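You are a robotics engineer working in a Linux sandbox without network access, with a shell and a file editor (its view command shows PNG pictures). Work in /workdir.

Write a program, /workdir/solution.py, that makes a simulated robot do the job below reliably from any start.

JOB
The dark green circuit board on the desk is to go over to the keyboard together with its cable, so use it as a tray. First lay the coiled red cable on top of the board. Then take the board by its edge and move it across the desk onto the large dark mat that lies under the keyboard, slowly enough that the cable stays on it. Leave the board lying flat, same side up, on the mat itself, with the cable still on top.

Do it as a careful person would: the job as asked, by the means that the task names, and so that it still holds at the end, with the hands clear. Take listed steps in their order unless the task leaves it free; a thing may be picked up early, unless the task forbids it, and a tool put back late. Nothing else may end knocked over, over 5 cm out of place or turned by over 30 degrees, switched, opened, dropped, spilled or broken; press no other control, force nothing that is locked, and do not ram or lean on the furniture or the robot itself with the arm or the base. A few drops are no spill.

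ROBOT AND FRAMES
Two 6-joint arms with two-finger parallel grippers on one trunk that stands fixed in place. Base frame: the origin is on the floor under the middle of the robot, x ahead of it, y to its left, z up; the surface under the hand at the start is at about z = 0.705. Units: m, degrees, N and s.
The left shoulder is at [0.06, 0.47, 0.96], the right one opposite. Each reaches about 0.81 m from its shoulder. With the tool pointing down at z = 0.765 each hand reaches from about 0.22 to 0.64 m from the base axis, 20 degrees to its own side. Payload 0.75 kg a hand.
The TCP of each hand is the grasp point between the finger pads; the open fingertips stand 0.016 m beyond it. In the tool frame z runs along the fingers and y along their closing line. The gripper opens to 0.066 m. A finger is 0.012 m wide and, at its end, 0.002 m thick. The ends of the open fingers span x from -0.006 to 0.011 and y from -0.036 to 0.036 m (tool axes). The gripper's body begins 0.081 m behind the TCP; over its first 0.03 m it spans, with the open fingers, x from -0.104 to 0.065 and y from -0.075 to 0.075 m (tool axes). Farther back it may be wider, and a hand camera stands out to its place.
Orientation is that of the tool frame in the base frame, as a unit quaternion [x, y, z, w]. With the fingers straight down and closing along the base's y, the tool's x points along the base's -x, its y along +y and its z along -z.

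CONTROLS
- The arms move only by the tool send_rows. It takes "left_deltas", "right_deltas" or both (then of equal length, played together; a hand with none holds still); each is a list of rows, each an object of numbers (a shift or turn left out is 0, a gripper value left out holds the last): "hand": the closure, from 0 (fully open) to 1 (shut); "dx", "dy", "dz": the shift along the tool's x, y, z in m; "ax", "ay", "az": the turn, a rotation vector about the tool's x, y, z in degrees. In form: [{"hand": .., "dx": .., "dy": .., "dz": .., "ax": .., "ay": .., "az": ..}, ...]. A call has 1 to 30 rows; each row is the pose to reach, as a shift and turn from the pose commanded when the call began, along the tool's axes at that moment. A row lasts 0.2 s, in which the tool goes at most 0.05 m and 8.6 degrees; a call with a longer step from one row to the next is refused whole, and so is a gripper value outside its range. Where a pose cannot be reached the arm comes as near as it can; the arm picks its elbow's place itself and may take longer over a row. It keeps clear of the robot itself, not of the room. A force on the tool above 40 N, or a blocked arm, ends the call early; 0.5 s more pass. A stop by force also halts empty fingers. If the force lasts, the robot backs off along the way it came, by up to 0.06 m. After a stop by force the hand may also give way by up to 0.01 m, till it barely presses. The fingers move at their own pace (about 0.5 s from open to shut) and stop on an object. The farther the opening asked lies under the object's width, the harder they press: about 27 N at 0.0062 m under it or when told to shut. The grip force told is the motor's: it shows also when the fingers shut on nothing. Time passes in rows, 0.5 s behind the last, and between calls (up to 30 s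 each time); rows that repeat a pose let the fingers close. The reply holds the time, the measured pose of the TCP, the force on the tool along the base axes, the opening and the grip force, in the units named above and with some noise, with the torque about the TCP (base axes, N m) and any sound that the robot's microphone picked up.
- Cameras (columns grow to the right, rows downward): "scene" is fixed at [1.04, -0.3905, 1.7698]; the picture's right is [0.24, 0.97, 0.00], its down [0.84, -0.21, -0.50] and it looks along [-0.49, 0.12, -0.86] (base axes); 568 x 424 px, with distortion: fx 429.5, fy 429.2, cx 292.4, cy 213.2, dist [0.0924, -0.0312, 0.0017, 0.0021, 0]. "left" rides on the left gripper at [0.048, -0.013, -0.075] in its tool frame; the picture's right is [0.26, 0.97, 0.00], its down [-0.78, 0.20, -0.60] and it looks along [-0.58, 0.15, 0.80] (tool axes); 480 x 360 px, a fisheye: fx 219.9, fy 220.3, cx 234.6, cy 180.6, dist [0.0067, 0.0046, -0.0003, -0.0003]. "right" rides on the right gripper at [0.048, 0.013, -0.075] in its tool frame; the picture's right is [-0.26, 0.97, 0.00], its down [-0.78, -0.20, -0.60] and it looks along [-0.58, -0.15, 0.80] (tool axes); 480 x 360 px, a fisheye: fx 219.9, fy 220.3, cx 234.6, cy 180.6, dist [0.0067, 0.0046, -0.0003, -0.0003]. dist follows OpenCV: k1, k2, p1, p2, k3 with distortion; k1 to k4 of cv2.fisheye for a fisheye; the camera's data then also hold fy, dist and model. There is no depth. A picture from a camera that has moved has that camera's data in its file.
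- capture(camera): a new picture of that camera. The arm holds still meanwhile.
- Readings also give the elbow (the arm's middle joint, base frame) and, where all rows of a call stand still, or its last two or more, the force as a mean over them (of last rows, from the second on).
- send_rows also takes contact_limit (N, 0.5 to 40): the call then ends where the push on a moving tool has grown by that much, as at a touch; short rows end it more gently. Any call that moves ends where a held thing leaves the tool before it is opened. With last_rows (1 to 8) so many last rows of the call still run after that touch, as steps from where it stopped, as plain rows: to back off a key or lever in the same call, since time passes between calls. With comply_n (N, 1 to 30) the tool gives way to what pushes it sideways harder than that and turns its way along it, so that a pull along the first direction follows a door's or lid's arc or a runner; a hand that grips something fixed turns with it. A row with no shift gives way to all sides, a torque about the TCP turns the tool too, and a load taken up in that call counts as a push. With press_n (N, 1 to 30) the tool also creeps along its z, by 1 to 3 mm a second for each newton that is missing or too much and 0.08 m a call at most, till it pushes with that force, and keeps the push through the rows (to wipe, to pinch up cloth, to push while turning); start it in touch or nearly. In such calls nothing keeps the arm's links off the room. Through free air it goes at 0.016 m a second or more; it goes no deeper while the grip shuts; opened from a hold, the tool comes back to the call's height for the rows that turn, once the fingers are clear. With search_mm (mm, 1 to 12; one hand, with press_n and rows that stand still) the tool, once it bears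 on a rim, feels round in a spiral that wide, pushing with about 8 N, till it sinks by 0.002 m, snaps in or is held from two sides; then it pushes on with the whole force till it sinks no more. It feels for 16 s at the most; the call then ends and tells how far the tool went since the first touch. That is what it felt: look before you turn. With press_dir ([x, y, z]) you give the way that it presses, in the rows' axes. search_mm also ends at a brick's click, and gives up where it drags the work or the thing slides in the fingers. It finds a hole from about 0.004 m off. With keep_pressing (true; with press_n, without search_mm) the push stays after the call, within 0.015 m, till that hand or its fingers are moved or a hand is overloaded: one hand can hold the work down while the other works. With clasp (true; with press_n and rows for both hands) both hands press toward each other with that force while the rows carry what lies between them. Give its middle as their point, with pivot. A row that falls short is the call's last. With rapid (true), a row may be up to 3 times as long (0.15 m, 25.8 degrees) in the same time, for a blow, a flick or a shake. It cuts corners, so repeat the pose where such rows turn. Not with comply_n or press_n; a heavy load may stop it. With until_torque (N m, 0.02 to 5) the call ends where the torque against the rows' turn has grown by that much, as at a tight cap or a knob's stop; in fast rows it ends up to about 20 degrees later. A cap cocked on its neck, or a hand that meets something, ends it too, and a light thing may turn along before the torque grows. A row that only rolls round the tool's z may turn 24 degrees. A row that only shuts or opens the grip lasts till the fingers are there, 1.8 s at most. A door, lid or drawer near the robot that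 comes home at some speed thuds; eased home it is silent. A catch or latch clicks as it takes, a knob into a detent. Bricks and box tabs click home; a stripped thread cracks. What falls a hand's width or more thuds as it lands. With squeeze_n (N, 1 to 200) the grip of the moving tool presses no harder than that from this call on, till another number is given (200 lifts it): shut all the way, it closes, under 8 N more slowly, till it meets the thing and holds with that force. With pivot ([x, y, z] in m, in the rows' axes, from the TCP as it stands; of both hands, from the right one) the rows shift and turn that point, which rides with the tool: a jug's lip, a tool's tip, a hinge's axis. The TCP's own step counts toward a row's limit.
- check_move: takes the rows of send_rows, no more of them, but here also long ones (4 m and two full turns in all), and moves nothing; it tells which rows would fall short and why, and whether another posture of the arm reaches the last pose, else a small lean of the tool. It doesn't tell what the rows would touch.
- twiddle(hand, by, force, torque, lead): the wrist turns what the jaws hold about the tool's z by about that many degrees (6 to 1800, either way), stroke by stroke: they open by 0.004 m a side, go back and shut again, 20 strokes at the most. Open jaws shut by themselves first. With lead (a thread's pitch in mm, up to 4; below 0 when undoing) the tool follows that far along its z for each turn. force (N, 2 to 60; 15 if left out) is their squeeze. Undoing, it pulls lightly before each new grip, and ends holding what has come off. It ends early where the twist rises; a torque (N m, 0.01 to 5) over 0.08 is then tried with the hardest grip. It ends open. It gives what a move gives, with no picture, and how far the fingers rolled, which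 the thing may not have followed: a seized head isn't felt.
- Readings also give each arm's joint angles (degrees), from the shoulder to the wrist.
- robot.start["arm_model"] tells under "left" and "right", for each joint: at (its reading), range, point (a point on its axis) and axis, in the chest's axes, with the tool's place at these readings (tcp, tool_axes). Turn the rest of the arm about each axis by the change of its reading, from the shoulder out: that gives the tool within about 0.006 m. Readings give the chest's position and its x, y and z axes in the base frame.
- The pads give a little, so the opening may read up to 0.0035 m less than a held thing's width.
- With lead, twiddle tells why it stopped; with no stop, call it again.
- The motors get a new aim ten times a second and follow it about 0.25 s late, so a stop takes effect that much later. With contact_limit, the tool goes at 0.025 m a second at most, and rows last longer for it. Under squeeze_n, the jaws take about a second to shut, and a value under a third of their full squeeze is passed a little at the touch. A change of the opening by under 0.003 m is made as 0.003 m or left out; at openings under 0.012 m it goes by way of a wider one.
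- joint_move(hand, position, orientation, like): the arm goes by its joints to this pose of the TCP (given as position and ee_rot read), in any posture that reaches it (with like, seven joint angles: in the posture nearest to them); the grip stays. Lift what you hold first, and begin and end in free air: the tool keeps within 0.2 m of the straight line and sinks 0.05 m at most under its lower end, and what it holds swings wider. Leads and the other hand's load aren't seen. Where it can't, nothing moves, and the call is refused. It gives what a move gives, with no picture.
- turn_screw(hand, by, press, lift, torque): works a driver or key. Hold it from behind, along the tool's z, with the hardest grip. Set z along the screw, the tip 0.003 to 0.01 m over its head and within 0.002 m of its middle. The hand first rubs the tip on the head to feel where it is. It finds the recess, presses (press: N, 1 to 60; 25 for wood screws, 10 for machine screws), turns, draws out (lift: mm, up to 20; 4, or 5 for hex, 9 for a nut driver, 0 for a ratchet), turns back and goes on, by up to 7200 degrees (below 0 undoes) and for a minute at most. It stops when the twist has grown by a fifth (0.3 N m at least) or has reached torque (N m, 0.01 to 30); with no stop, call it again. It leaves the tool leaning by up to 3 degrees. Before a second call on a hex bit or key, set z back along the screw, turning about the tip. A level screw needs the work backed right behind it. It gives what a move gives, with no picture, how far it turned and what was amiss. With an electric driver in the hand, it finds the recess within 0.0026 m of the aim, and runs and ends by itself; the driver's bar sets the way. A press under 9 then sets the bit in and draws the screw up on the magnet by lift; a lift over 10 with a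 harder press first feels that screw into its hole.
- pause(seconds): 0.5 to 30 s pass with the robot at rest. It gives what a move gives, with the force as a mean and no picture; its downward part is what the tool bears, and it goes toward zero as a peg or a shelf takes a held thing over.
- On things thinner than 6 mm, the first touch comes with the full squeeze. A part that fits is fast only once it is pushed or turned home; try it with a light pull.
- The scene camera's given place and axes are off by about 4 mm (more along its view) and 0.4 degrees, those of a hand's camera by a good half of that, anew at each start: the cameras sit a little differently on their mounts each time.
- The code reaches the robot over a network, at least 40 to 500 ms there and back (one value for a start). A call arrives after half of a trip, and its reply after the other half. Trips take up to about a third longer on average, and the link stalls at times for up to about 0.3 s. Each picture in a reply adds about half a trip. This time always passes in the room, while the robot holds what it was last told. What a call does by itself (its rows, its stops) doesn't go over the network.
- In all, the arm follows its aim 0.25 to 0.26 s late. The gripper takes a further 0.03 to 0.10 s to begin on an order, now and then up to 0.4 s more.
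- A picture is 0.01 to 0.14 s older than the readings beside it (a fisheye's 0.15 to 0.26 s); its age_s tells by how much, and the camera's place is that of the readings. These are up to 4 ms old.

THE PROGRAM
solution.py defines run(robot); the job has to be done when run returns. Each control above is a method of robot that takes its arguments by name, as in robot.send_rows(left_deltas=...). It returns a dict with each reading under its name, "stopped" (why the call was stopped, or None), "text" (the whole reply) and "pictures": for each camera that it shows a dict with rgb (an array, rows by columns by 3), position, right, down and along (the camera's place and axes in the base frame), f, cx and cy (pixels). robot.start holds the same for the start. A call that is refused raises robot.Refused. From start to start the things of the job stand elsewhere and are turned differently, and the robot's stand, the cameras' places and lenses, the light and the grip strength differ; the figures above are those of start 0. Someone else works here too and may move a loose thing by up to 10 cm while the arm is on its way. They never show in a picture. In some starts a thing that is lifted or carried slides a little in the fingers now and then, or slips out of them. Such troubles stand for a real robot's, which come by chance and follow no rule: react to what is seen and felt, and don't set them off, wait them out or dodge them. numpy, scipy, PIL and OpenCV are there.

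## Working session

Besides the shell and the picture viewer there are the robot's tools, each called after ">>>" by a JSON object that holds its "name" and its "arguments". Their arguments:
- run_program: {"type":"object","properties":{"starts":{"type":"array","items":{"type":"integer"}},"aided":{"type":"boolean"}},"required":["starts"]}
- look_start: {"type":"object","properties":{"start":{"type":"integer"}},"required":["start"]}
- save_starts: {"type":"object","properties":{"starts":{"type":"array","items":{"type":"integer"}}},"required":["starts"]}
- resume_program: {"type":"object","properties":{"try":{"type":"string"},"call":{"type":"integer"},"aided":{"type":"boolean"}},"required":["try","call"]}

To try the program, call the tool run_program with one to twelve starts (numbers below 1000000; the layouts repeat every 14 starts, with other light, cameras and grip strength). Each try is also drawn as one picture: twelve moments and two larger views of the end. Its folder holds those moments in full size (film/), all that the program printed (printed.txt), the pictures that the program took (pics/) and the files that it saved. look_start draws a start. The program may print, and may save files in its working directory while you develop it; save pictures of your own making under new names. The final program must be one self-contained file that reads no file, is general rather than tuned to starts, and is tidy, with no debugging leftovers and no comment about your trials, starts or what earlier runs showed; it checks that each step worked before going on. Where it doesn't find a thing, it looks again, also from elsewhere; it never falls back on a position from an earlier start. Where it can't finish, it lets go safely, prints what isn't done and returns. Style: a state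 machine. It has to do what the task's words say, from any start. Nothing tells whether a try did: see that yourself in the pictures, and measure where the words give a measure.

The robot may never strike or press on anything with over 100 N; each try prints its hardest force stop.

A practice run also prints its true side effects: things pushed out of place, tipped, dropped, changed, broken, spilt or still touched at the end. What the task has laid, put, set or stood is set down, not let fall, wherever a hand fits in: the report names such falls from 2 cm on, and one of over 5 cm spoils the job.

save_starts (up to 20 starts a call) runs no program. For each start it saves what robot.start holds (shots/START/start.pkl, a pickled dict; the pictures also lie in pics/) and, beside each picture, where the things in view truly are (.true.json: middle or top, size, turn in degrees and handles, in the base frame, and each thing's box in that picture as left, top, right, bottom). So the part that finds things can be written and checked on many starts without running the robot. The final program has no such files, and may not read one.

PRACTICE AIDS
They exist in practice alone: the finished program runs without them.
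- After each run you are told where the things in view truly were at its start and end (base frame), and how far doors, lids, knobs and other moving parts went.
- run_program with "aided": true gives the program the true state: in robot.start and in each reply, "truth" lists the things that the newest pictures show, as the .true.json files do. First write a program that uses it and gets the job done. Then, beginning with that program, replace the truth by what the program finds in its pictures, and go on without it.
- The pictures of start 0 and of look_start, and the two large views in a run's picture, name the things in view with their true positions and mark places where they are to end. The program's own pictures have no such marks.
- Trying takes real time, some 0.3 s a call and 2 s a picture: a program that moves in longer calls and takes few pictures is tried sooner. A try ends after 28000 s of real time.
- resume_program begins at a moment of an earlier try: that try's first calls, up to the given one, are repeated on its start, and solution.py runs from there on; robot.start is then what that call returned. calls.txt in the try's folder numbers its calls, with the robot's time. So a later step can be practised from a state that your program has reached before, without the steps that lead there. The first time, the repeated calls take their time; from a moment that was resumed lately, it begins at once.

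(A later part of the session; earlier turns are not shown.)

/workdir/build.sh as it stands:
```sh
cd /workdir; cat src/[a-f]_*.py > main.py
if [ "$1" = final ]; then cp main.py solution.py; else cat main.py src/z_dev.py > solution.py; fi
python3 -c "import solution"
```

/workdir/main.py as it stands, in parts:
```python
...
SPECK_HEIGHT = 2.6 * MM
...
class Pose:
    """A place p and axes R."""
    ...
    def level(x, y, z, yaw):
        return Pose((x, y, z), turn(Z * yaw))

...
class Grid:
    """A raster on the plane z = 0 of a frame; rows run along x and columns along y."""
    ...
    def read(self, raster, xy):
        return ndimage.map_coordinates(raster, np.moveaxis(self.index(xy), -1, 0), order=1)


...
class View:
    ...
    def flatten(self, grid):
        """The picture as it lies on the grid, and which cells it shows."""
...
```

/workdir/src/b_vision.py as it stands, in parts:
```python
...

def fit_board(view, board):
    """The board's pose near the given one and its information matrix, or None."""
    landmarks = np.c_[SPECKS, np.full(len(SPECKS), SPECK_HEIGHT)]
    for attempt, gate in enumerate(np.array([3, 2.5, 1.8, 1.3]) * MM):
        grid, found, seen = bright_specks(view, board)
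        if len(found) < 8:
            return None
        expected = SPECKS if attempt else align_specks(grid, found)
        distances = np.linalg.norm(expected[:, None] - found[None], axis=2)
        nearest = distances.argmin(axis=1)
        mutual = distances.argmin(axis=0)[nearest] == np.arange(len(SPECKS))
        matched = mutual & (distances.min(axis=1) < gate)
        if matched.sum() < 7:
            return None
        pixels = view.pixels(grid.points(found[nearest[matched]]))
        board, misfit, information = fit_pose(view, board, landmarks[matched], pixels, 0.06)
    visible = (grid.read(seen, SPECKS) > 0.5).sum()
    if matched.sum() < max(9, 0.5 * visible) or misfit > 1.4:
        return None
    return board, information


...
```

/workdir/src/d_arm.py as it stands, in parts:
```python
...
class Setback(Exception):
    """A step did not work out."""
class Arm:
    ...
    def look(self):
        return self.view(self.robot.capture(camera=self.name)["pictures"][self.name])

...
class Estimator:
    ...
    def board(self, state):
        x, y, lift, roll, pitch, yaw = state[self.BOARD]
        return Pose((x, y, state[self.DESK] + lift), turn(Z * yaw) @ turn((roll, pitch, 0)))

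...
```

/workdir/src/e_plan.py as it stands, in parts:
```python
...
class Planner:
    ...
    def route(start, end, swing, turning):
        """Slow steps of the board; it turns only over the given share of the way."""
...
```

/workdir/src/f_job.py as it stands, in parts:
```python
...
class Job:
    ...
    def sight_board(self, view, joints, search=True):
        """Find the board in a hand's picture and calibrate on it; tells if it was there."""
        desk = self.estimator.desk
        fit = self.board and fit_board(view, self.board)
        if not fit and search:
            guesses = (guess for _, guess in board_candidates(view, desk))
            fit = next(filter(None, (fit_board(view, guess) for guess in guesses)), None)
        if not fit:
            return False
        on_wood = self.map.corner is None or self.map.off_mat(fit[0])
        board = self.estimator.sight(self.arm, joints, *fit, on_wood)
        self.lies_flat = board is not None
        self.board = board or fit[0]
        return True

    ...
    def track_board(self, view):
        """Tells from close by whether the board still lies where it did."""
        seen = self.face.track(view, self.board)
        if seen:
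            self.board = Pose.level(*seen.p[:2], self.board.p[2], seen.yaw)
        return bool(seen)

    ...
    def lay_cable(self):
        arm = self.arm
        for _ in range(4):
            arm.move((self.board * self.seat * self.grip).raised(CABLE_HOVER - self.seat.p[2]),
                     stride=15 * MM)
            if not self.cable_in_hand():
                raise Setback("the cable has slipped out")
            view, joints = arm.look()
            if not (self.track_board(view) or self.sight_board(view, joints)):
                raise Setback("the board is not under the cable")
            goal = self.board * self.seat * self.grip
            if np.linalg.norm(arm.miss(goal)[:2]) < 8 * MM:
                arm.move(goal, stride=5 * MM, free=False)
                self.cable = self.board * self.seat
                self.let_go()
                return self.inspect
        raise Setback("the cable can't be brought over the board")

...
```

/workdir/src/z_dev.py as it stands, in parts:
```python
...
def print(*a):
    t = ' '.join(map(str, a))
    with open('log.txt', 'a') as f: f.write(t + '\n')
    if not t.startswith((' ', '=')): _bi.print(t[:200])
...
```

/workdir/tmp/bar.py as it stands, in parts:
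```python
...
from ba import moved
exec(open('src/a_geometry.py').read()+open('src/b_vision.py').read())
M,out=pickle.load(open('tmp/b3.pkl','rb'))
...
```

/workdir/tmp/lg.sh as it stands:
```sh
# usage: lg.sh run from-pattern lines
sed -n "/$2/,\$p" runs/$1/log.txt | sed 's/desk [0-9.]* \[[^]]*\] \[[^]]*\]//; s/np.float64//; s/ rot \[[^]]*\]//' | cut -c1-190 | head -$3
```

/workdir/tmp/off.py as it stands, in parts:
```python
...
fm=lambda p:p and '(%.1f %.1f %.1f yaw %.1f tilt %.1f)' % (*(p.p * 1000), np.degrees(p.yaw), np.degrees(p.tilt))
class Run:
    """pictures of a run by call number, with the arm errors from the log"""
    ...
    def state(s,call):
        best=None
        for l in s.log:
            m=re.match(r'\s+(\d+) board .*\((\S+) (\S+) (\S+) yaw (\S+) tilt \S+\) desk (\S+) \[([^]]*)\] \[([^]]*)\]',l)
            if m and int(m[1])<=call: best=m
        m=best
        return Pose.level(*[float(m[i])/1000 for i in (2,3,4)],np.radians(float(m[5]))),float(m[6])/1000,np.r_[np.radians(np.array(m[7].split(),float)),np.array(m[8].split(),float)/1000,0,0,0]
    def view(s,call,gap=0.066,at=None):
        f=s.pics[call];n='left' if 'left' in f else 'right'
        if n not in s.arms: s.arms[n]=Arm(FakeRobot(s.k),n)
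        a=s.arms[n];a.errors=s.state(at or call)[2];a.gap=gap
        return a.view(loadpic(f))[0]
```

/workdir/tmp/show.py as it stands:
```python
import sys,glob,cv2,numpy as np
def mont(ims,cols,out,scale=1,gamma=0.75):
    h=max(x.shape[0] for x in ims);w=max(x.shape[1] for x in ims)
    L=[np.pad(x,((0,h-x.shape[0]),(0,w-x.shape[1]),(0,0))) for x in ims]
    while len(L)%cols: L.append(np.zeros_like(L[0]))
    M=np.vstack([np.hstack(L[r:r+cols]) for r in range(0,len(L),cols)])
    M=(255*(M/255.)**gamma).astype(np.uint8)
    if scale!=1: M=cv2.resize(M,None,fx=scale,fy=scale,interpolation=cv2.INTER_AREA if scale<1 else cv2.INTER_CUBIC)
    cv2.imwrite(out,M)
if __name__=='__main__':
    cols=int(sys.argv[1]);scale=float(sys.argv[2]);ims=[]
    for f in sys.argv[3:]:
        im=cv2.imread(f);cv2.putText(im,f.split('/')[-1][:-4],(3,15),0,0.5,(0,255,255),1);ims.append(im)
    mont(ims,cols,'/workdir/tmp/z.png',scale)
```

```bash
cd /workdir && python3 - <<'E'
p='src/f_job.py'
s=open(p).read()
old='''        view, joints = arm.look()
        if (not self.sight_board(view, joints, search=False)
                or np.linalg.norm(self.board.p[:2] - self.route[0].p[:2]) > 0.02):
            raise Setback("the board is no longer where it was")
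'''
new='''        view, joints = arm.look()
        seen = self.sight_board(view, joints, search=False) or self.track_board(view)
        if not seen or np.linalg.norm(self.board.p[:2] - self.route[0].p[:2]) > 0.02:
            raise Setback("the board is no longer where it was")
'''
assert old in s
open(p,'w').write(s.replace(old,new))
E
sh build.sh
```

```text
(no output)
```

>>> {"name": "run_program", "arguments": {"starts": [5,4], "aided": true}}

```text
start 5: the program ran to its end; ended at 182 s after 69 calls; force stops 0; side effects: none; picture: runs/009_start5/film.png
truly, at the start (base frame, m): coiled cable middle [0.436, 0.021, 0.712], turned 92.0 degrees; sound card middle [0.595, 0.172, 0.714], turned -80.0 degrees; desk pad middle [0.417, -0.46, 0.696], turned -90.0 degrees; control key middle [0.486, -0.319, 0.726], slid to -0.0 (shut 0.0, open 0.004); function key middle [0.469, -0.339, 0.726], slid to -0.0 (shut 0.0, open 0.004); shift key middle [0.496, -0.337, 0.727], slid to -0.0 (shut 0.0, open 0.004); alt key middle [0.454, -0.358, 0.726], slid to -0.0 (shut 0.0, open 0.004); letter z key middle [0.476, -0.361, 0.727], slid to -0.0 (shut 0.0, open 0.004); caps lock key middle [0.514, -0.346, 0.728], slid to -0.0 (shut 0.0, open 0.004); letter x key middle [0.464, -0.375, 0.727], slid to -0.0 (shut 0.0, open 0.004); tab key middle [0.53, -0.356, 0.729], slid to -0.0 (shut 0.0, open 0.004); letter c key middle [0.452, -0.39, 0.727], slid to -0.0 (shut 0.0, open 0.004); letter d key middle [0.472, -0.395, 0.728], slid to -0.0 (shut 0.0, open 0.004); letter v key middle [0.44, -0.404, 0.727], slid to -0.0 (shut 0.0, open 0.004); tick key middle [0.547, -0.365, 0.73], slid to -0.0 (shut 0.0, open 0.004); letter f key middle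 [0.46, -0.409, 0.728], slid to -0.0 (shut 0.0, open 0.004)
truly, at the end (base frame, m): coiled cable middle [0.588, 0.172, 0.717], turned -173.0 degrees; sound card middle [0.595, 0.172, 0.714], turned -80.0 degrees; desk pad middle [0.417, -0.46, 0.696], turned -90.0 degrees; space key middle [0.404, -0.417, 0.726], slid to -0.0 (shut 0.0, open 0.004); letter n key middle [0.415, -0.433, 0.727], slid to -0.0 (shut 0.0, open 0.004); letter b key middle [0.427, -0.419, 0.727], slid to -0.0 (shut 0.0, open 0.004); letter m key middle [0.403, -0.448, 0.727], slid to -0.0 (shut 0.0, open 0.004); letter v key middle [0.44, -0.404, 0.727], slid to -0.0 (shut 0.0, open 0.004); comma key middle [0.391, -0.462, 0.727], slid to -0.0 (shut 0.0, open 0.004); second alt key middle [0.353, -0.477, 0.726], slid to -0.0 (shut 0.0, open 0.004); letter c key middle [0.452, -0.39, 0.727], slid to -0.0 (shut 0.0, open 0.004); alt key middle [0.454, -0.358, 0.726], slid to -0.0 (shut 0.0, open 0.004); dot key middle [0.378, -0.477, 0.727], slid to -0.0 (shut 0.0, open 0.004); letter h key middle [0.436, -0.438, 0.728], slid to -0.0 (shut 0.0, open 0.004); letter j key middle [0.423, -0.453, 0.728], slid to -0.0 (shut 0.0, open 0.004); letter g key middle [0.448, -0.424, 0.728], slid to -0.0 (shut 0.0, open 0.004)
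truly, parts that move: control key slides from 0 (shut) to 4 (open) mm: -0 at the start, -0 to -0 on the way, -0 at the end; function key slides from 0 (shut) to 4 (open) mm: -0 at the start, -0 to -0 on the way, -0 at the end; shift key slides from 0 (shut) to 4 (open) mm: -0 at the start, -0 to -0 on the way, -0 at the end; alt key slides from 0 (shut) to 4 (open) mm: -0 at the start, -0 to -0 on the way, -0 at the end; letter z key slides from 0 (shut) to 4 (open) mm: -0 at the start, -0 to -0 on the way, -0 at the end; caps lock key slides from 0 (shut) to 4 (open) mm: -0 at the start, -0 to -0 on the way, -0 at the end; letter x key slides from 0 (shut) to 4 (open) mm: -0 at the start, -0 to -0 on the way, -0 at the end; tab key slides from 0 (shut) to 4 (open) mm: -0 at the start, -0 to -0 on the way, -0 at the end
take_board: the board is no longer where it was
take_board: the board is no longer where it was
take_board: the board is no longer where it was
take_board: the board is no longer where it was
take_board: the board is no longer where it was
take_board: the board is no longer where it was
take_board: the board is no longer where it was
Not done: the board was not seen lying flat on the mat.
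end board (598.4 182.8 705.0 yaw -79.3 tilt 0.0) margins -339 372

start 4: the program ran to its end; ended at 246 s after 114 calls; force stops 0; side effects: none; picture: runs/009_start4/film.png
truly, at the start (base frame, m): coiled cable middle [0.417, 0.083, 0.712], turned -18.0 degrees; sound card middle [0.537, 0.245, 0.714], turned 178.0 degrees; desk pad middle [0.417, -0.41, 0.696], turned -90.0 degrees; control key middle [0.486, -0.269, 0.726], slid to -0.0 (shut 0.0, open 0.004); function key middle [0.469, -0.289, 0.726], slid to -0.0 (shut 0.0, open 0.004); shift key middle [0.496, -0.287, 0.727], slid to -0.0 (shut 0.0, open 0.004); alt key middle [0.454, -0.308, 0.726], slid to -0.0 (shut 0.0, open 0.004); letter z key middle [0.476, -0.311, 0.727], slid to -0.0 (shut 0.0, open 0.004); caps lock key middle [0.514, -0.296, 0.728], slid to -0.0 (shut 0.0, open 0.004); letter x key middle [0.464, -0.325, 0.727], slid to -0.0 (shut 0.0, open 0.004); letter a key middle [0.497, -0.316, 0.728], slid to -0.0 (shut 0.0, open 0.004); tab key middle [0.53, -0.306, 0.729], slid to -0.0 (shut 0.0, open 0.004); letter s key middle [0.485, -0.33, 0.728], slid to -0.0 (shut 0.0, open 0.004); letter c key middle [0.452, -0.34, 0.727], slid to -0.0 (shut 0.0, open 0.004); letter q key middle [0.515, -0.324, 0.729], slid to -0.0 (shut 0.0, open 0.004); letter d key middle [0.472, -0.345, 0.728], slid to -0.0 (shut 0.0, open 0.004)
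truly, at the end (base frame, m): coiled cable middle [0.549, -0.145, 0.72], turned -9.0 degrees; sound card middle [0.544, -0.14, 0.716], turned 76.0 degrees; desk pad middle [0.417, -0.41, 0.696], turned -90.0 degrees; space key middle [0.404, -0.367, 0.726], slid to -0.0 (shut 0.0, open 0.004); second alt key middle [0.353, -0.427, 0.726], slid to -0.0 (shut 0.0, open 0.004); comma key middle [0.391, -0.412, 0.727], slid to -0.0 (shut 0.0, open 0.004); letter m key middle [0.403, -0.398, 0.727], slid to -0.0 (shut 0.0, open 0.004); dot key middle [0.378, -0.427, 0.727], slid to -0.0 (shut 0.0, open 0.004); letter n key middle [0.415, -0.383, 0.727], slid to -0.0 (shut 0.0, open 0.004); slash key middle [0.366, -0.441, 0.727], slid to -0.0 (shut 0.0, open 0.004); letter b key middle [0.427, -0.369, 0.727], slid to -0.0 (shut 0.0, open 0.004); menu key middle [0.338, -0.446, 0.726], slid to -0.0 (shut 0.0, open 0.004); letter k key middle [0.411, -0.417, 0.728], slid to -0.0 (shut 0.0, open 0.004); letter l key middle [0.399, -0.432, 0.728], slid to -0.0 (shut 0.0, open 0.004); letter j key middle [0.423, -0.403, 0.728], slid to -0.0 (shut 0.0, open 0.004); semicolon key middle [0.387, -0.446, 0.728], slid to -0.0 (shut 0.0, open 0.004)
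truly, parts that move: control key slides from 0 (shut) to 4 (open) mm: -0 at the start, -0 to -0 on the way, -0 at the end; function key slides from 0 (shut) to 4 (open) mm: -0 at the start, -0 to -0 on the way, -0 at the end; shift key slides from 0 (shut) to 4 (open) mm: -0 at the start, -0 to -0 on the way, -0 at the end; alt key slides from 0 (shut) to 4 (open) mm: -0 at the start, -0 to -0 on the way, -0 at the end; letter z key slides from 0 (shut) to 4 (open) mm: -0 at the start, -0 to -0 on the way, -0 at the end; caps lock key slides from 0 (shut) to 4 (open) mm: -0 at the start, -0 to -0 on the way, -0 at the end; letter x key slides from 0 (shut) to 4 (open) mm: -0 at the start, -0 to -0 on the way, -0 at the end; letter a key slides from 0 (shut) to 4 (open) mm: -0 at the start, -0 to -0 on the way, -0 at the end
take_cable: the cable is no longer where it was
Done: the board lies on the mat with the cable on top.
end board (549.3 -145.9 708.7 yaw 75.0 tilt 0.2) margins 27 27
```

```bash
cd /workdir && sh tmp/lg.sh 009_start5 '== take_board' 16; sh tmp/lg.sh 009_start4 '== take_board' 60
```

```text
== take_board call 35 t 74
  way left grip (-44.5 78.8 23.4 yaw 3.6 tilt 28.0) to (458.6 182.7 704.6 yaw -79.4 tilt 0.0) rows 16 lift 0.0 reach 0.561 0.431 margins -343 377 room 13
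   36 l to (667.8 241.0 788.1 yaw -75.8 tilt 28.0) miss [-1.4 -0.8 -3. ] F [ 4 -2  6] gap 65.8
   37 board [7, 0.4] False True (598.6 182.7 704.6 yaw -79.4 tilt 0.0)   T:c 588,172,717 y-173 t0 s 595,172,714 y-80 t0
   37 watch False [10, 1.2] (598.6 182.7 704.6 yaw -79.4 tilt 0.0)
take_board: the board is no longer where it was
== recover call 37 t 81
== inspect call 37 t 81
   40 board [19, 0.3] True True (598.4 182.8 704.8 yaw -79.4 tilt 0.0)   T:c 588,172,717 y-173 t0 s 595,172,714 y-80 t0
   40 cable (610.9 184.7 708.8 yaw -173.1 tilt 0.0) rel (0.5 12.6 4.0 yaw -93.7 tilt 0.0)
== take_board call 40 t 89
  way left grip (-44.5 78.8 23.4 yaw 3.6 tilt 28.0) to (458.4 182.8 704.8 yaw -79.4 tilt 0.0) rows 16 lift 0.0 reach 0.560 0.431 margins -343 377 room 13
   41 l to (667.7 241.0 788.2 yaw -75.8 tilt 28.0) miss [-1.6  0.2 -0.9] F [ 3 -1  5] gap 65.8
   42 board [7, 0.5] False True (598.4 182.8 704.8 yaw -79.4 tilt 0.0)   T:c 588,172,717 y-173 t0 s 595,172,714 y-80 t0
   42 watch False [7, 0.5] (598.4 182.8 704.8 yaw -79.4 tilt 0.0)
take_board: the board is no longer where it was
== take_board call 45 t 101
  way left grip (-2.2 82.2 21.0 yaw 180.0 tilt 10.0) to (423.0 -25.0 706.6 yaw 90.0 tilt 0.0) rows 46 lift 0.013000000000000001 reach 0.548 0.542 margins -82 129 room 68
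   46 l to (551.0 168.3 786.6 yaw -1.3 tilt 10.0) miss [-0.1 -0.8 -0.7] F [ 4 -2  5] gap 65.7
   47 board [18, 0.4] True True (550.9 250.5 706.0 yaw 178.4 tilt 0.0)   T:c 540,253,718 y93 t5 s 537,245,714 y178 t0
   48 l to (550.7 168.3 749.0 yaw -1.6 tilt 10.0) miss [-2.1 -0.3 -1.8] F [-1  1  5] gap 13.9
   49 watch True [35, 0.9] (550.9 250.9 706.0 yaw 178.4 tilt 0.0)
   50 l to (550.8 168.7 727.0 yaw -1.6 tilt 10.0) miss [ 3.9 -3.1  3.3] F [-16   9   5] gap 13.9
   51 l to (550.8 168.7 727.0 yaw -1.6 tilt 10.0) miss [ 1.4 -0.7  0. ] F [13 -8 -6] gap 13.9
   52 watch True [33, 0.9] (550.6 251.0 706.0 yaw 178.4 tilt 0.0)
   53 gap 0.0 -> 0.6 force 23.0 hand (552.1 168.4 727.2 yaw -1.9 tilt 10.3)
   54 inhand True [41, 0.3] tip [-2.8 82.2  4.6] board (550.6 250.6 706.2 yaw 178.3 tilt 0.0)  T:c 541,253,718 y93 t5 s 537,245,714 y178 t0
== move_board call 54 t 117
   55 l to (552.8 168.2 739.7 yaw -1.5 tilt 10.3) miss [-4.5  3.3 -7.2] F [ 16 -10 -12] gap 0.6
   56 inhand True [38, 1.6] tip [-1.8 83.4  7.1] board (547.0 255.0 710.0 yaw 178.8 tilt 1.2)  T:c 537,256,723 y93 t5 s 533,248,719 y178 t1
   57 l to (551.7 167.1 742.1 yaw -1.5 tilt 10.3) miss [ 0.2 -0.1 -3.1] F [-1  2 -9] gap 0.6
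   58 inhand True [35, 1.6] tip [-1.7 83.2  6.9] board (550.9 250.2 715.7 yaw 178.8 tilt 0.0)  T:c 540,251,728 y93 t4 s 537,243,725 y178 t1
   59 l to (493.1 89.5 742.2 yaw -16.3 tilt 10.3) miss [ 0.9  1.3 -1.1] F [ 19 -17 -10] gap 0.6
   60 inhand True [31, 1.8] tip [-2.1 83.1  6.7] board (513.7 171.6 718.1 yaw 164.1 tilt 0.2)  T:c 504,173,730 y79 t4 s 499,166,726 y163 t1
   61 l to (427.5 57.2 742.3 yaw -48.8 tilt 10.3) miss [0.  1.4 0.1] F [  7  -6 -10] gap 0.6
   62 inhand True [26, 0.9] tip [-2.  83.3  6.4] board (488.2 115.8 720.1 yaw 131.2 tilt 0.4)  T:c 480,114,731 y46 t4 s 472,111,728 y131 t1
   63 l to (380.1 43.2 742.2 yaw -81.2 tilt 10.3) miss [0.2 0.2 0.4] F [ 10 -11 -11] gap 0.6
   64 inhand True [28, 1.1] tip [-2.  83.2  6.1] board (462.1 59.1 720.0 yaw 98.8 tilt 0.1)  T:c 454,53,731 y13 t4 s 445,55,727 y98 t1
   65 l to (339.8 -28.1 742.2 yaw -90.3 tilt 10.3) miss [ 0.9  2.2 -2.9] F [-12  20   4] gap 0.6
   66 inhand True [25, 1.3] tip [-2.1 82.9  6. ] board (423.6 -23.0 717.5 yaw 89.8 tilt 0.6)  T:c 414,-30,727 y4 t4 s 406,-26,724 y89 t1
   67 l to (340.2 -28.2 728.0 yaw -90.3 tilt 10.3) miss [ 1.1 -1.3  2. ] F [-4  7  4] gap 0.6
   68 inhand True [29, 0.8] tip [-2.6 83.   4.7] board (424.3 -26.0 709.2 yaw 89.8 tilt 0.3)  T:c 415,-33,720 y5 t5 s 407,-30,716 y89 t0
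   69 gap 14.0 -> 13.6 force 0.1 hand (340.8 -29.3 729.8 yaw -90.4 tilt 10.2)
   70 l to (340.8 -29.3 759.8 yaw -90.4 tilt 10.2) miss [0.8 1.2 0.2] F [ 5 -9 -8] gap 13.6
== inspect call 70 t 147
   73 board [22, 0.2] True True (423.9 -25.5 707.2 yaw 89.6 tilt 1.1)   T:c 415,-32,719 y5 t4 s 407,-29,716 y89 t1
   73 cable (413.4 -30.2 711.2 yaw 6.1 tilt 0.0) rel (-4.9 10.4 4.0 yaw -83.5 tilt 1.1)
== take_board call 73 t 155
  way right grip (4.0 82.2 19.5 yaw -0.0 tilt 0.0) to (548.0 -126.0 707.5 yaw 90.0 tilt 0.0) rows 18 lift 0.013000000000000001 reach 0.534 0.536 margins 26 29 room 78
== change_arm call 74 t 161
   76 board [21, 0.3] True True (416.2 -30.9 707.0 yaw 88.7 tilt 1.2)   T:c 415,-32,719 y5 t4 s 407,-29,716 y89 t1
   78 board [21, 0.3] True True (413.0 -33.4 707.5 yaw 88.3 tilt 1.3)   T:c 415,-32,719 y5 t4 s 407,-29,716 y89 t1
   80 board [20, 0.4] True True (412.6 -33.6 707.7 yaw 88.1 tilt 1.4)   T:c 415,-32,719 y5 t4 s 407,-29,716 y89 t1
== inspect call 80 t 179
   82 board [20, 0.3] True True (412.6 -33.6 707.5 yaw 88.0 tilt 1.5)   T:c 415,-32,719 y5 t4 s 407,-29,716 y89 t1
   82 cable (401.8 -37.1 711.5 yaw 3.0 tilt 0.0) rel (-4.0 10.7 4.0 yaw -85.0 tilt 1.5)
  map True [320. -46.]
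== take_board call 88 t 193
  way right grip (4.0 82.2 19.5 yaw -0.0 tilt 0.0) to (550.0 -146.0 707.9 yaw 75.0 tilt 0.0) rows 22 lift 0.013000000000000001 reach 0.524 0.541 margins 27 27 room 77
   89 r to (330.5 -26.3 786.3 yaw 88.0 tilt 1.5) miss [ 1.3 -0.9  0.5] F [2 5 5] gap 66.0
   90 board [11, 0.6] True True (413.4 -33.4 708.1 yaw 88.3 tilt 1.5)   T:c 415,-32,719 y5 t4 s 407,-29,716 y89 t1
   91 r to (331.2 -26.4 748.6 yaw 88.3 tilt 1.5) miss [ 2.1 -0.7 -1.1] F [-11 -17   5] gap 13.9
   92 watch True [34, 0.6] (413.4 -33.2 708.1 yaw 88.3 tilt 0.0)
   93 r to (331.4 -26.8 727.6 yaw 88.3 tilt 0.0) miss [2.6 1.3 1. ] F [4 7 4] gap 13.9
   94 watch True [34, 0.6] (413.5 -33.4 708.1 yaw 88.3 tilt 0.0)
   95 gap 0.0 -> 0.6 force 23.1 hand (333.8 -26.2 727.7 yaw 88.2 tilt 0.5)
   96 inhand True [35, 0.4] tip [ 1.  81.9  3.4] board (415.7 -33.4 708.1 yaw 88.5 tilt 0.2)  T:c 415,-32,719 y5 t4 s 409,-29,716 y89 t1
== move_board call 96 t 210
   97 r to (330.7 -25.3 739.2 yaw 87.8 tilt 1.8) miss [-1.7 -3.4 -6.3] F [-3 -6 -9] gap 0.6
   98 inhand True [30, 1.3] tip [ 0.5 82.7  5.6] board (411.8 -36.8 711.3 yaw 87.9 tilt 2.5)  T:c 411,-35,723 y4 t2 s 405,-32,720 y89 t4
   99 r to (329.8 -25.7 741.4 yaw 88.0 tilt 1.8) miss [-1.3 -1.2 -4. ] F [ 11  21 -10] gap 0.6
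  100 inhand True [30, 1.3] tip [ 0.4 82.9  5.8] board (411.5 -35.0 716.1 yaw 87.9 tilt 1.7)  T:c 410,-34,728 y4 t2 s 404,-31,724 y89 t3
  101 r to (329.6 -25.8 741.6 yaw 88.0 tilt 1.8) miss [-0.8 -0.4 -2.5] F [  3   6 -10] gap 0.6
  102 inhand True [30, 1.4] tip [ 0.7 82.8  6.4] board (411.8 -33.8 717.6 yaw 88.4 tilt 1.8)  T:c 411,-33,730 y5 t2 s 405,-29,726 y89 t3
  103 r to (403.2 -73.7 743.2 yaw 80.3 tilt 0.7) miss [-1.9  0.2 -2.3] F [-14 -17   3] gap 0.6
  104 inhand True [28, 1.1] tip [ 0.4 82.7  5.6] board (482.2 -91.7 718.7 yaw 80.4 tilt 0.4)  T:c 482,-91,730 y-3 t3 s 476,-86,726 y81 t2
```

```bash
cd /workdir && cat > tmp/a1.py <<'E'
exec(open('/workdir/tmp/off.py').read())
r=Run('009_start5')
print(r.pics)
b=r.state(40)[0]
v0=r.view(40);v1=r.view(42)
g=Grid((-0.08,0.08,-0.1,0.1),0.0005,b*Pose(Z*SPECK_HEIGHT))
ims=[]
for v in (v0,v1):
    rgb,seen=v.flatten(g)
    ims.append(cv2.resize(v.rgb,(533,400)))
    im=(rgb*2).clip(0,255)*(0.4+0.6*seen[...,None]); ims.append(np.rot90(im))
out=np.hstack([cv2.resize(i,(int(i.shape[1]*400/i.shape[0]),400)) for i in ims])
cv2.imwrite('tmp/a1.png',out[...,::-1])
E
python3 tmp/a1.py
```

```text
{3: '/workdir/runs/009_start5/pics/004_left.png', 5: '/workdir/runs/009_start5/pics/007_left.png', 8: '/workdir/runs/009_start5/pics/011_left.png', 10: '/workdir/runs/009_start5/pics/014_left.png', 12: '/workdir/runs/009_start5/pics/016_left.png', 14: '/workdir/runs/009_start5/pics/019_left.png', 16: '/workdir/runs/009_start5/pics/022_left.png', 18: '/workdir/runs/009_start5/pics/024_left.png', 21: '/workdir/runs/009_start5/pics/028_left.png', 23: '/workdir/runs/009_start5/pics/031_left.png', 25: '/workdir/runs/009_start5/pics/033_left.png', 29: '/workdir/runs/009_start5/pics/039_left.png', 35: '/workdir/runs/009_start5/pics/047_left.png',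 37: '/workdir/runs/009_start5/pics/050_left.png', 40: '/workdir/runs/009_start5/pics/054_left.png', 42: '/workdir/runs/009_start5/pics/057_left.png', 45: '/workdir/runs/009_start5/pics/061_left.png', 47: '/workdir/runs/009_start5/pics/064_left.png', 50: '/workdir/runs/009_start5/pics/068_left.png', 52: '/workdir/runs/009_start5/pics/071_left.png', 55: '/workdir/runs/009_start5/pics/075_left.png', 57: '/workdir/runs/009_start5/pics/078_left.png', 60: '/workdir/runs/009_start5/pics/082_left.png', 62: '/workdir/runs/009_start5/pics/084_left.png', 65: '/workdir/runs/009_start5/pics/088_left.png', 67: '/workdir/runs/009_start5/pics/091_left.png'}[ WARN:0@0.929] global loadsave.cpp:1063 imwrite_ Unsupported depth image for selected encoder is fallbacked to CV_8U.
```

View /workdir/tmp/a1.png

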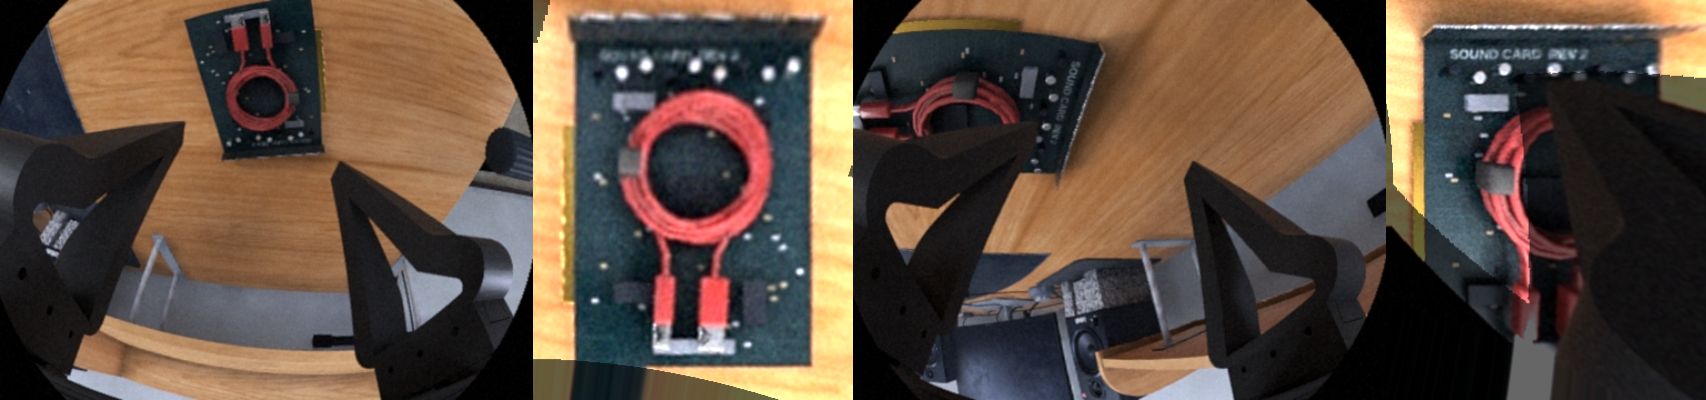

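```bash
cd /workdir && python3 - <<'E'
p='src/b_vision.py'
s=open(p).read()
s=s.replace('''def fit_board(view, board):
    """The board's pose near the given one and its information matrix, or None."""''','''def fit_board(view, board, least=9):
    """The board's pose near the given one and its information matrix, or None."""''')
s=s.replace("if len(found) < 8:","if len(found) < least:")
s=s.replace("        if matched.sum() < 7:\n            return None\n        pixels","        if matched.sum() < 6:\n            return None\n        pixels")
s=s.replace("max(9, 0.5 * visible)","max(least, 0.5 * visible)")
open(p,'w').write(s)
p='src/f_job.py'
s=open(p).read()
s=s.replace("fit = self.board and fit_board(view, self.board)","fit = self.board and fit_board(view, self.board, least=9 if search else 6)")
open(p,'w').write(s)
E
sh build.sh; cat > tmp/a2.py <<'E'
exec(open('/workdir/tmp/off.py').read())
_f=fit_pose
def fit_pose(*a):
    r=_f(*a);L[:]=[len(a[2]),round(r[1],2)];return r
L=[]
for name,calls in (('009_start5',(37,42,47,52,57,62,67)),):
    r=Run(name)
    for c in calls:
        b=r.state(c)[0];v=r.view(c)
        f=fit_board(v,b,6)
        print(name,c,fm(b),f and fm(f[0]),L)
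        # false positives
        n=0
        for k in range(20):
            rng=np.random.default_rng(k);a=rng.uniform(0,6.28);d=rng.uniform(.025,.1)
            bb=Pose.level(b.p[0]+d*np.cos(a),b.p[1]+d*np.sin(a),b.p[2],b.yaw+rng.uniform(-.2,.2))
            f=fit_board(v,bb,6)
            if f and np.linalg.norm(f[0].p-b.p)>.01: n+=1
        print('  false',n)
E
python3 tmp/a2.py
```

```text
009_start5 37 (598.6 182.7 704.6 yaw -79.4 tilt 0.0) (597.9 183.5 703.0 yaw -79.5 tilt 1.9) [7, np.float64(0.36)]
  false 0
009_start5 42 (598.4 182.8 704.8 yaw -79.4 tilt 0.0) (598.1 183.1 703.9 yaw -79.5 tilt 1.1) [7, np.float64(0.49)]
  false 0
009_start5 47 (598.4 182.7 704.8 yaw -79.4 tilt 0.0) (597.9 183.4 703.6 yaw -79.5 tilt 1.3) [7, np.float64(0.42)]
  false 0
009_start5 52 (598.6 182.6 704.8 yaw -79.4 tilt 0.0) (598.2 183.3 705.7 yaw -79.4 tilt 0.3) [8, np.float64(0.32)]
  false 0
009_start5 57 (598.6 182.7 704.9 yaw -79.4 tilt 0.0) (597.8 183.7 703.0 yaw -79.6 tilt 3.5) [7, np.float64(0.31)]
  false 0
009_start5 62 (598.3 182.7 704.9 yaw -79.3 tilt 0.0) (598.0 183.5 704.8 yaw -79.5 tilt 1.0) [8, np.float64(0.22)]
  false 0
009_start5 67 (598.4 182.8 705.0 yaw -79.3 tilt 0.0) (597.1 183.7 702.7 yaw -79.8 tilt 3.6) [7, np.float64(0.29)]
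  false 1
```

>>> {"name": "run_program", "arguments": {"starts": [5,7], "aided": true}}

```text
start 5: the program ran to its end; ended at 227 s after 102 calls; force stops 0; side effects: none; picture: runs/010_start5/film.png
truly, at the start (base frame, m): coiled cable middle [0.436, 0.021, 0.712], turned 92.0 degrees; sound card middle [0.595, 0.172, 0.714], turned -80.0 degrees; desk pad middle [0.417, -0.46, 0.696], turned -90.0 degrees; control key middle [0.486, -0.319, 0.726], slid to -0.0 (shut 0.0, open 0.004); function key middle [0.469, -0.339, 0.726], slid to -0.0 (shut 0.0, open 0.004); shift key middle [0.496, -0.337, 0.727], slid to -0.0 (shut 0.0, open 0.004); alt key middle [0.454, -0.358, 0.726], slid to -0.0 (shut 0.0, open 0.004); letter z key middle [0.476, -0.361, 0.727], slid to -0.0 (shut 0.0, open 0.004); caps lock key middle [0.514, -0.346, 0.728], slid to -0.0 (shut 0.0, open 0.004); letter x key middle [0.464, -0.375, 0.727], slid to -0.0 (shut 0.0, open 0.004); tab key middle [0.53, -0.356, 0.729], slid to -0.0 (shut 0.0, open 0.004); letter c key middle [0.452, -0.39, 0.727], slid to -0.0 (shut 0.0, open 0.004); letter d key middle [0.472, -0.395, 0.728], slid to -0.0 (shut 0.0, open 0.004); letter v key middle [0.44, -0.404, 0.727], slid to -0.0 (shut 0.0, open 0.004); tick key middle [0.547, -0.365, 0.73], slid to -0.0 (shut 0.0, open 0.004); letter f key middle [0.46, -0.409, 0.728], slid to -0.0 (shut 0.0, open 0.004)
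truly, at the end (base frame, m): coiled cable middle [0.585, 0.172, 0.717], turned -171.0 degrees; sound card middle [0.594, 0.172, 0.714], turned -80.0 degrees; desk pad middle [0.417, -0.46, 0.696], turned -90.0 degrees; space key middle [0.404, -0.417, 0.726], slid to -0.0 (shut 0.0, open 0.004); letter n key middle [0.415, -0.433, 0.727], slid to -0.0 (shut 0.0, open 0.004); letter b key middle [0.427, -0.419, 0.727], slid to -0.0 (shut 0.0, open 0.004); letter m key middle [0.403, -0.448, 0.727], slid to -0.0 (shut 0.0, open 0.004); letter v key middle [0.44, -0.404, 0.727], slid to -0.0 (shut 0.0, open 0.004); comma key middle [0.391, -0.462, 0.727], slid to -0.0 (shut 0.0, open 0.004); second alt key middle [0.353, -0.477, 0.726], slid to -0.0 (shut 0.0, open 0.004); letter c key middle [0.452, -0.39, 0.727], slid to -0.0 (shut 0.0, open 0.004); alt key middle [0.454, -0.358, 0.726], slid to -0.0 (shut 0.0, open 0.004); dot key middle [0.378, -0.477, 0.727], slid to -0.0 (shut 0.0, open 0.004); letter h key middle [0.436, -0.438, 0.728], slid to -0.0 (shut 0.0, open 0.004); letter j key middle [0.423, -0.453, 0.728], slid to -0.0 (shut 0.0, open 0.004); letter g key middle [0.448, -0.424, 0.728], slid to -0.0 (shut 0.0, open 0.004)
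truly, parts that move: control key slides from 0 (shut) to 4 (open) mm: -0 at the start, -0 to -0 on the way, -0 at the end; function key slides from 0 (shut) to 4 (open) mm: -0 at the start, -0 to -0 on the way, -0 at the end; shift key slides from 0 (shut) to 4 (open) mm: -0 at the start, -0 to -0 on the way, -0 at the end; alt key slides from 0 (shut) to 4 (open) mm: -0 at the start, -0 to -0 on the way, -0 at the end; letter z key slides from 0 (shut) to 4 (open) mm: -0 at the start, -0 to -0 on the way, -0 at the end; caps lock key slides from 0 (shut) to 4 (open) mm: -0 at the start, -0 to -0 on the way, -0 at the end; letter x key slides from 0 (shut) to 4 (open) mm: -0 at the start, -0 to -0 on the way, -0 at the end; tab key slides from 0 (shut) to 4 (open) mm: -0 at the start, -0 to -0 on the way, -0 at the end
take_board: the board is no longer where it was
take_board: the board is no longer where it was
take_board: the board is no longer where it was
take_board: the board is no longer where it was
take_board: the board is no longer where it was
take_board: the board is no longer where it was
take_board: the board is no longer where it was
Not done: the board was not seen lying flat on the mat.
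end board (596.9 181.6 704.0 yaw -78.6 tilt 0.0) margins -337 367

start 7: the program ran to its end; ended at 124 s after 66 calls; force stops 0; side effects: none; picture: runs/010_start7/film.png
truly, at the start (base frame, m): coiled cable middle [0.408, 0.114, 0.712], turned -51.0 degrees; sound card middle [0.491, 0.321, 0.714], turned -103.0 degrees; desk pad middle [0.417, -0.36, 0.696], turned -90.0 degrees; control key middle [0.486, -0.219, 0.726], slid to -0.0 (shut 0.0, open 0.004); function key middle [0.47, -0.239, 0.726], slid to -0.0 (shut 0.0, open 0.004); shift key middle [0.496, -0.237, 0.727], slid to -0.0 (shut 0.0, open 0.004); alt key middle [0.454, -0.257, 0.726], slid to -0.0 (shut 0.0, open 0.004); letter z key middle [0.476, -0.261, 0.727], slid to -0.0 (shut 0.0, open 0.004); caps lock key middle [0.514, -0.246, 0.728], slid to -0.0 (shut 0.0, open 0.004); letter x key middle [0.464, -0.275, 0.727], slid to -0.0 (shut 0.0, open 0.004); letter a key middle [0.497, -0.266, 0.728], slid to -0.0 (shut 0.0, open 0.004); letter c key middle [0.452, -0.29, 0.727], slid to -0.0 (shut 0.0, open 0.004); letter s key middle [0.485, -0.28, 0.728], slid to -0.0 (shut 0.0, open 0.004); tab key middle [0.53, -0.256, 0.729], slid to -0.0 (shut 0.0, open 0.004); letter q key middle [0.515, -0.274, 0.729], slid to -0.0 (shut 0.0, open 0.004); letter d key middle [0.473, -0.295, 0.728], slid to -0.0 (shut 0.0, open 0.004)
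truly, at the end (base frame, m): coiled cable middle [0.421, -0.078, 0.719], turned 175.0 degrees; sound card middle [0.411, -0.08, 0.716], turned 88.0 degrees; desk pad middle [0.417, -0.36, 0.696], turned -90.0 degrees; second alt key middle [0.353, -0.377, 0.726], slid to -0.0 (shut 0.0, open 0.004); menu key middle [0.338, -0.395, 0.726], slid to -0.0 (shut 0.0, open 0.004); slash key middle [0.366, -0.391, 0.727], slid to -0.0 (shut 0.0, open 0.004); dot key middle [0.378, -0.377, 0.727], slid to -0.0 (shut 0.0, open 0.004); comma key middle [0.391, -0.362, 0.727], slid to -0.0 (shut 0.0, open 0.004); second shift key middle [0.343, -0.419, 0.727], slid to -0.0 (shut 0.0, open 0.004); semicolon key middle [0.387, -0.396, 0.728], slid to -0.0 (shut 0.0, open 0.004); quote key middle [0.375, -0.411, 0.728], slid to -0.0 (shut 0.0, open 0.004); second control key middle [0.321, -0.415, 0.726], slid to -0.0 (shut 0.0, open 0.004); letter l key middle [0.399, -0.382, 0.728], slid to -0.0 (shut 0.0, open 0.004); letter m key middle [0.403, -0.348, 0.727], slid to -0.0 (shut 0.0, open 0.004); enter key middle [0.355, -0.434, 0.728], slid to -0.0 (shut 0.0, open 0.004); letter k key middle [0.411, -0.367, 0.728], slid to -0.0 (shut 0.0, open 0.004)
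truly, parts that move: control key slides from 0 (shut) to 4 (open) mm: -0 at the start, -0 to -0 on the way, -0 at the end; function key slides from 0 (shut) to 4 (open) mm: -0 at the start, -0 to -0 on the way, -0 at the end; shift key slides from 0 (shut) to 4 (open) mm: -0 at the start, -0 to -0 on the way, -0 at the end; alt key slides from 0 (shut) to 4 (open) mm: -0 at the start, -0 to -0 on the way, -0 at the end; letter z key slides from 0 (shut) to 4 (open) mm: -0 at the start, -0 to -0 on the way, -0 at the end; caps lock key slides from 0 (shut) to 4 (open) mm: -0 at the start, -0 to -0 on the way, -0 at the end; letter x key slides from 0 (shut) to 4 (open) mm: -0 at the start, -0 to -0 on the way, -0 at the end; letter a key slides from 0 (shut) to 4 (open) mm: -0 at the start, -0 to -0 on the way, -0 at the end
Done: the board lies on the mat with the cable on top.
end board (424.6 -71.8 705.7 yaw 88.6 tilt 0.2) margins 20 22
```

```bash
cd /workdir && sh tmp/lg.sh 010_start5 '== take_board' 40
```

```text
== take_board call 37 t 76
  way left grip (-44.5 78.8 23.4 yaw 3.6 tilt 28.0) to (458.0 182.8 704.4 yaw -79.2 tilt 0.0) rows 15 lift 0.0 reach 0.560 0.430 margins -342 375 room 12
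   38 l to (667.1 241.2 787.9 yaw -75.7 tilt 28.0) miss [-0.7 -0.4 -1.6] F [ 3 -1  5] gap 65.7
   39 board [8, 1.2] True True (597.5 182.6 704.1 yaw -79.2 tilt 0.0)   T:c 586,172,717 y-171 t0 s 595,172,714 y-80 t0
   40 l to (666.5 241.0 749.5 yaw -75.7 tilt 28.0) miss [-0.9 -0.9 -1. ] F [-21   8   7] gap 13.9
   41 watch True [17, 0.9] (597.5 182.4 704.1 yaw -79.2 tilt 0.0)
   42 l to (666.5 240.9 727.5 yaw -75.6 tilt 28.0) miss [-1.5 -1.2  0.1] F [-20   7   8] gap 13.9
   43 watch False [17, 0.9] (597.5 182.4 704.1 yaw -79.2 tilt 0.0)
take_board: the board is no longer where it was
== recover call 43 t 88
== inspect call 43 t 88
   46 board [19, 0.3] True True (597.3 182.5 704.0 yaw -79.2 tilt 0.0)   T:c 586,172,717 y-171 t0 s 595,172,714 y-80 t0
   46 cable (607.8 185.6 708.0 yaw -169.8 tilt 0.0) rel (-1.0 10.9 4.0 yaw -90.7 tilt 0.0)
== take_board call 46 t 97
  way left grip (-44.5 78.8 23.4 yaw 3.6 tilt 28.0) to (458.0 182.5 704.0 yaw -79.2 tilt 0.0) rows 15 lift 0.0 reach 0.559 0.430 margins -342 375 room 13
   47 l to (666.3 241.0 787.5 yaw -75.6 tilt 28.0) miss [ 1.1 -0.5  1.6] F [ 3 -1  6] gap 65.9
   48 board [8, 0.3] True True (597.7 182.6 704.2 yaw -79.1 tilt 0.0)   T:c 586,172,717 y-171 t0 s 595,172,714 y-80 t0
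   49 l to (666.6 241.2 749.7 yaw -75.5 tilt 28.0) miss [-0.4 -1.1  1.3] F [-13   5   6] gap 14.1
   50 watch True [23, 0.6] (598.0 182.1 704.2 yaw -78.7 tilt 0.0)
   51 l to (666.5 241.2 727.7 yaw -75.1 tilt 28.0) miss [-0.1 -2.   0.1] F [-7  5  5] gap 14.1
   52 watch False [23, 0.6] (598.0 182.1 704.2 yaw -78.7 tilt 0.0)
take_board: the board is no longer where it was
== recover call 52 t 109
== inspect call 52 t 109
   55 board [20, 0.3] True True (597.1 182.4 704.1 yaw -79.0 tilt 0.0)   T:c 585,172,717 y-171 t0 s 594,172,714 y-80 t0
   55 cable (607.4 185.5 708.1 yaw -169.4 tilt 0.0) rel (-1.1 10.8 4.0 yaw -90.4 tilt 0.0)
== take_board call 55 t 118
  way left grip (-44.5 78.8 23.4 yaw 3.6 tilt 28.0) to (458.0 182.4 704.1 yaw -79.0 tilt 0.0) rows 15 lift 0.0 reach 0.559 0.430 margins -342 374 room 12
   56 l to (666.0 241.0 787.6 yaw -75.5 tilt 28.0) miss [-0.1 -0.5 -0. ] F [ 2 -2  6] gap 65.9
   57 board [7, 0.2] True True (597.4 182.2 704.3 yaw -79.0 tilt 0.0)   T:c 585,172,717 y-171 t0 s 594,172,714 y-80 t0
   58 l to (666.2 240.9 749.7 yaw -75.4 tilt 28.0) miss [ 0.1 -0.4 -0.3] F [-20   8   6] gap 13.9
   59 watch True [17, 0.7] (597.4 182.2 704.3 yaw -78.8 tilt 0.0)
   60 l to (666.0 241.2 727.7 yaw -75.2 tilt 28.0) miss [ 0.7 -0.5  1.1] F [-14   5   7] gap 13.9
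   61 watch False [17, 0.7] (597.4 182.2 704.3 yaw -78.8 tilt 0.0)
take_board: the board is no longer where it was
== recover call 61 t 130
== inspect call 61 t 130
   64 board [19, 0.3] True True (597.3 182.2 704.2 yaw -79.0 tilt 0.0)   T:c 585,172,717 y-171 t0 s 594,172,714 y-80 t0
   64 cable (607.6 185.3 708.2 yaw -169.7 tilt 0.0) rel (-1.1 10.7 4.0 yaw -90.8 tilt 0.0)
== take_board call 64 t 138
```

```bash
cd /workdir && cat > tmp/a1.py <<'E'
exec(open('/workdir/tmp/off.py').read())
r=Run('010_start5')
b=r.state(48)[0]
g=Grid((-0.08,0.08,-0.1,0.1),0.0005,b*Pose(Z*SPECK_HEIGHT))
top=[];bot=[]
for c,gap in ((48,.066),(50,.014),(52,.014)):
    v=r.view(c,gap)
    rgb,seen=v.flatten(g)
    top.append(v.rgb*(0.6+0.4*v.usable[...,None])*1.5)
    im=(rgb*2).clip(0,255)*(0.4+0.6*seen[...,None]); im=np.rot90(im)
    bot.append(np.pad(im,((0,0),(0,480-im.shape[1]),(0,0))))
out=np.vstack([np.hstack(top),np.hstack(bot)]).clip(0,255).astype(np.uint8)
cv2.imwrite('tmp/a1.png',out[...,::-1])
E
python3 tmp/a1.py
```

```text
(no output)
```

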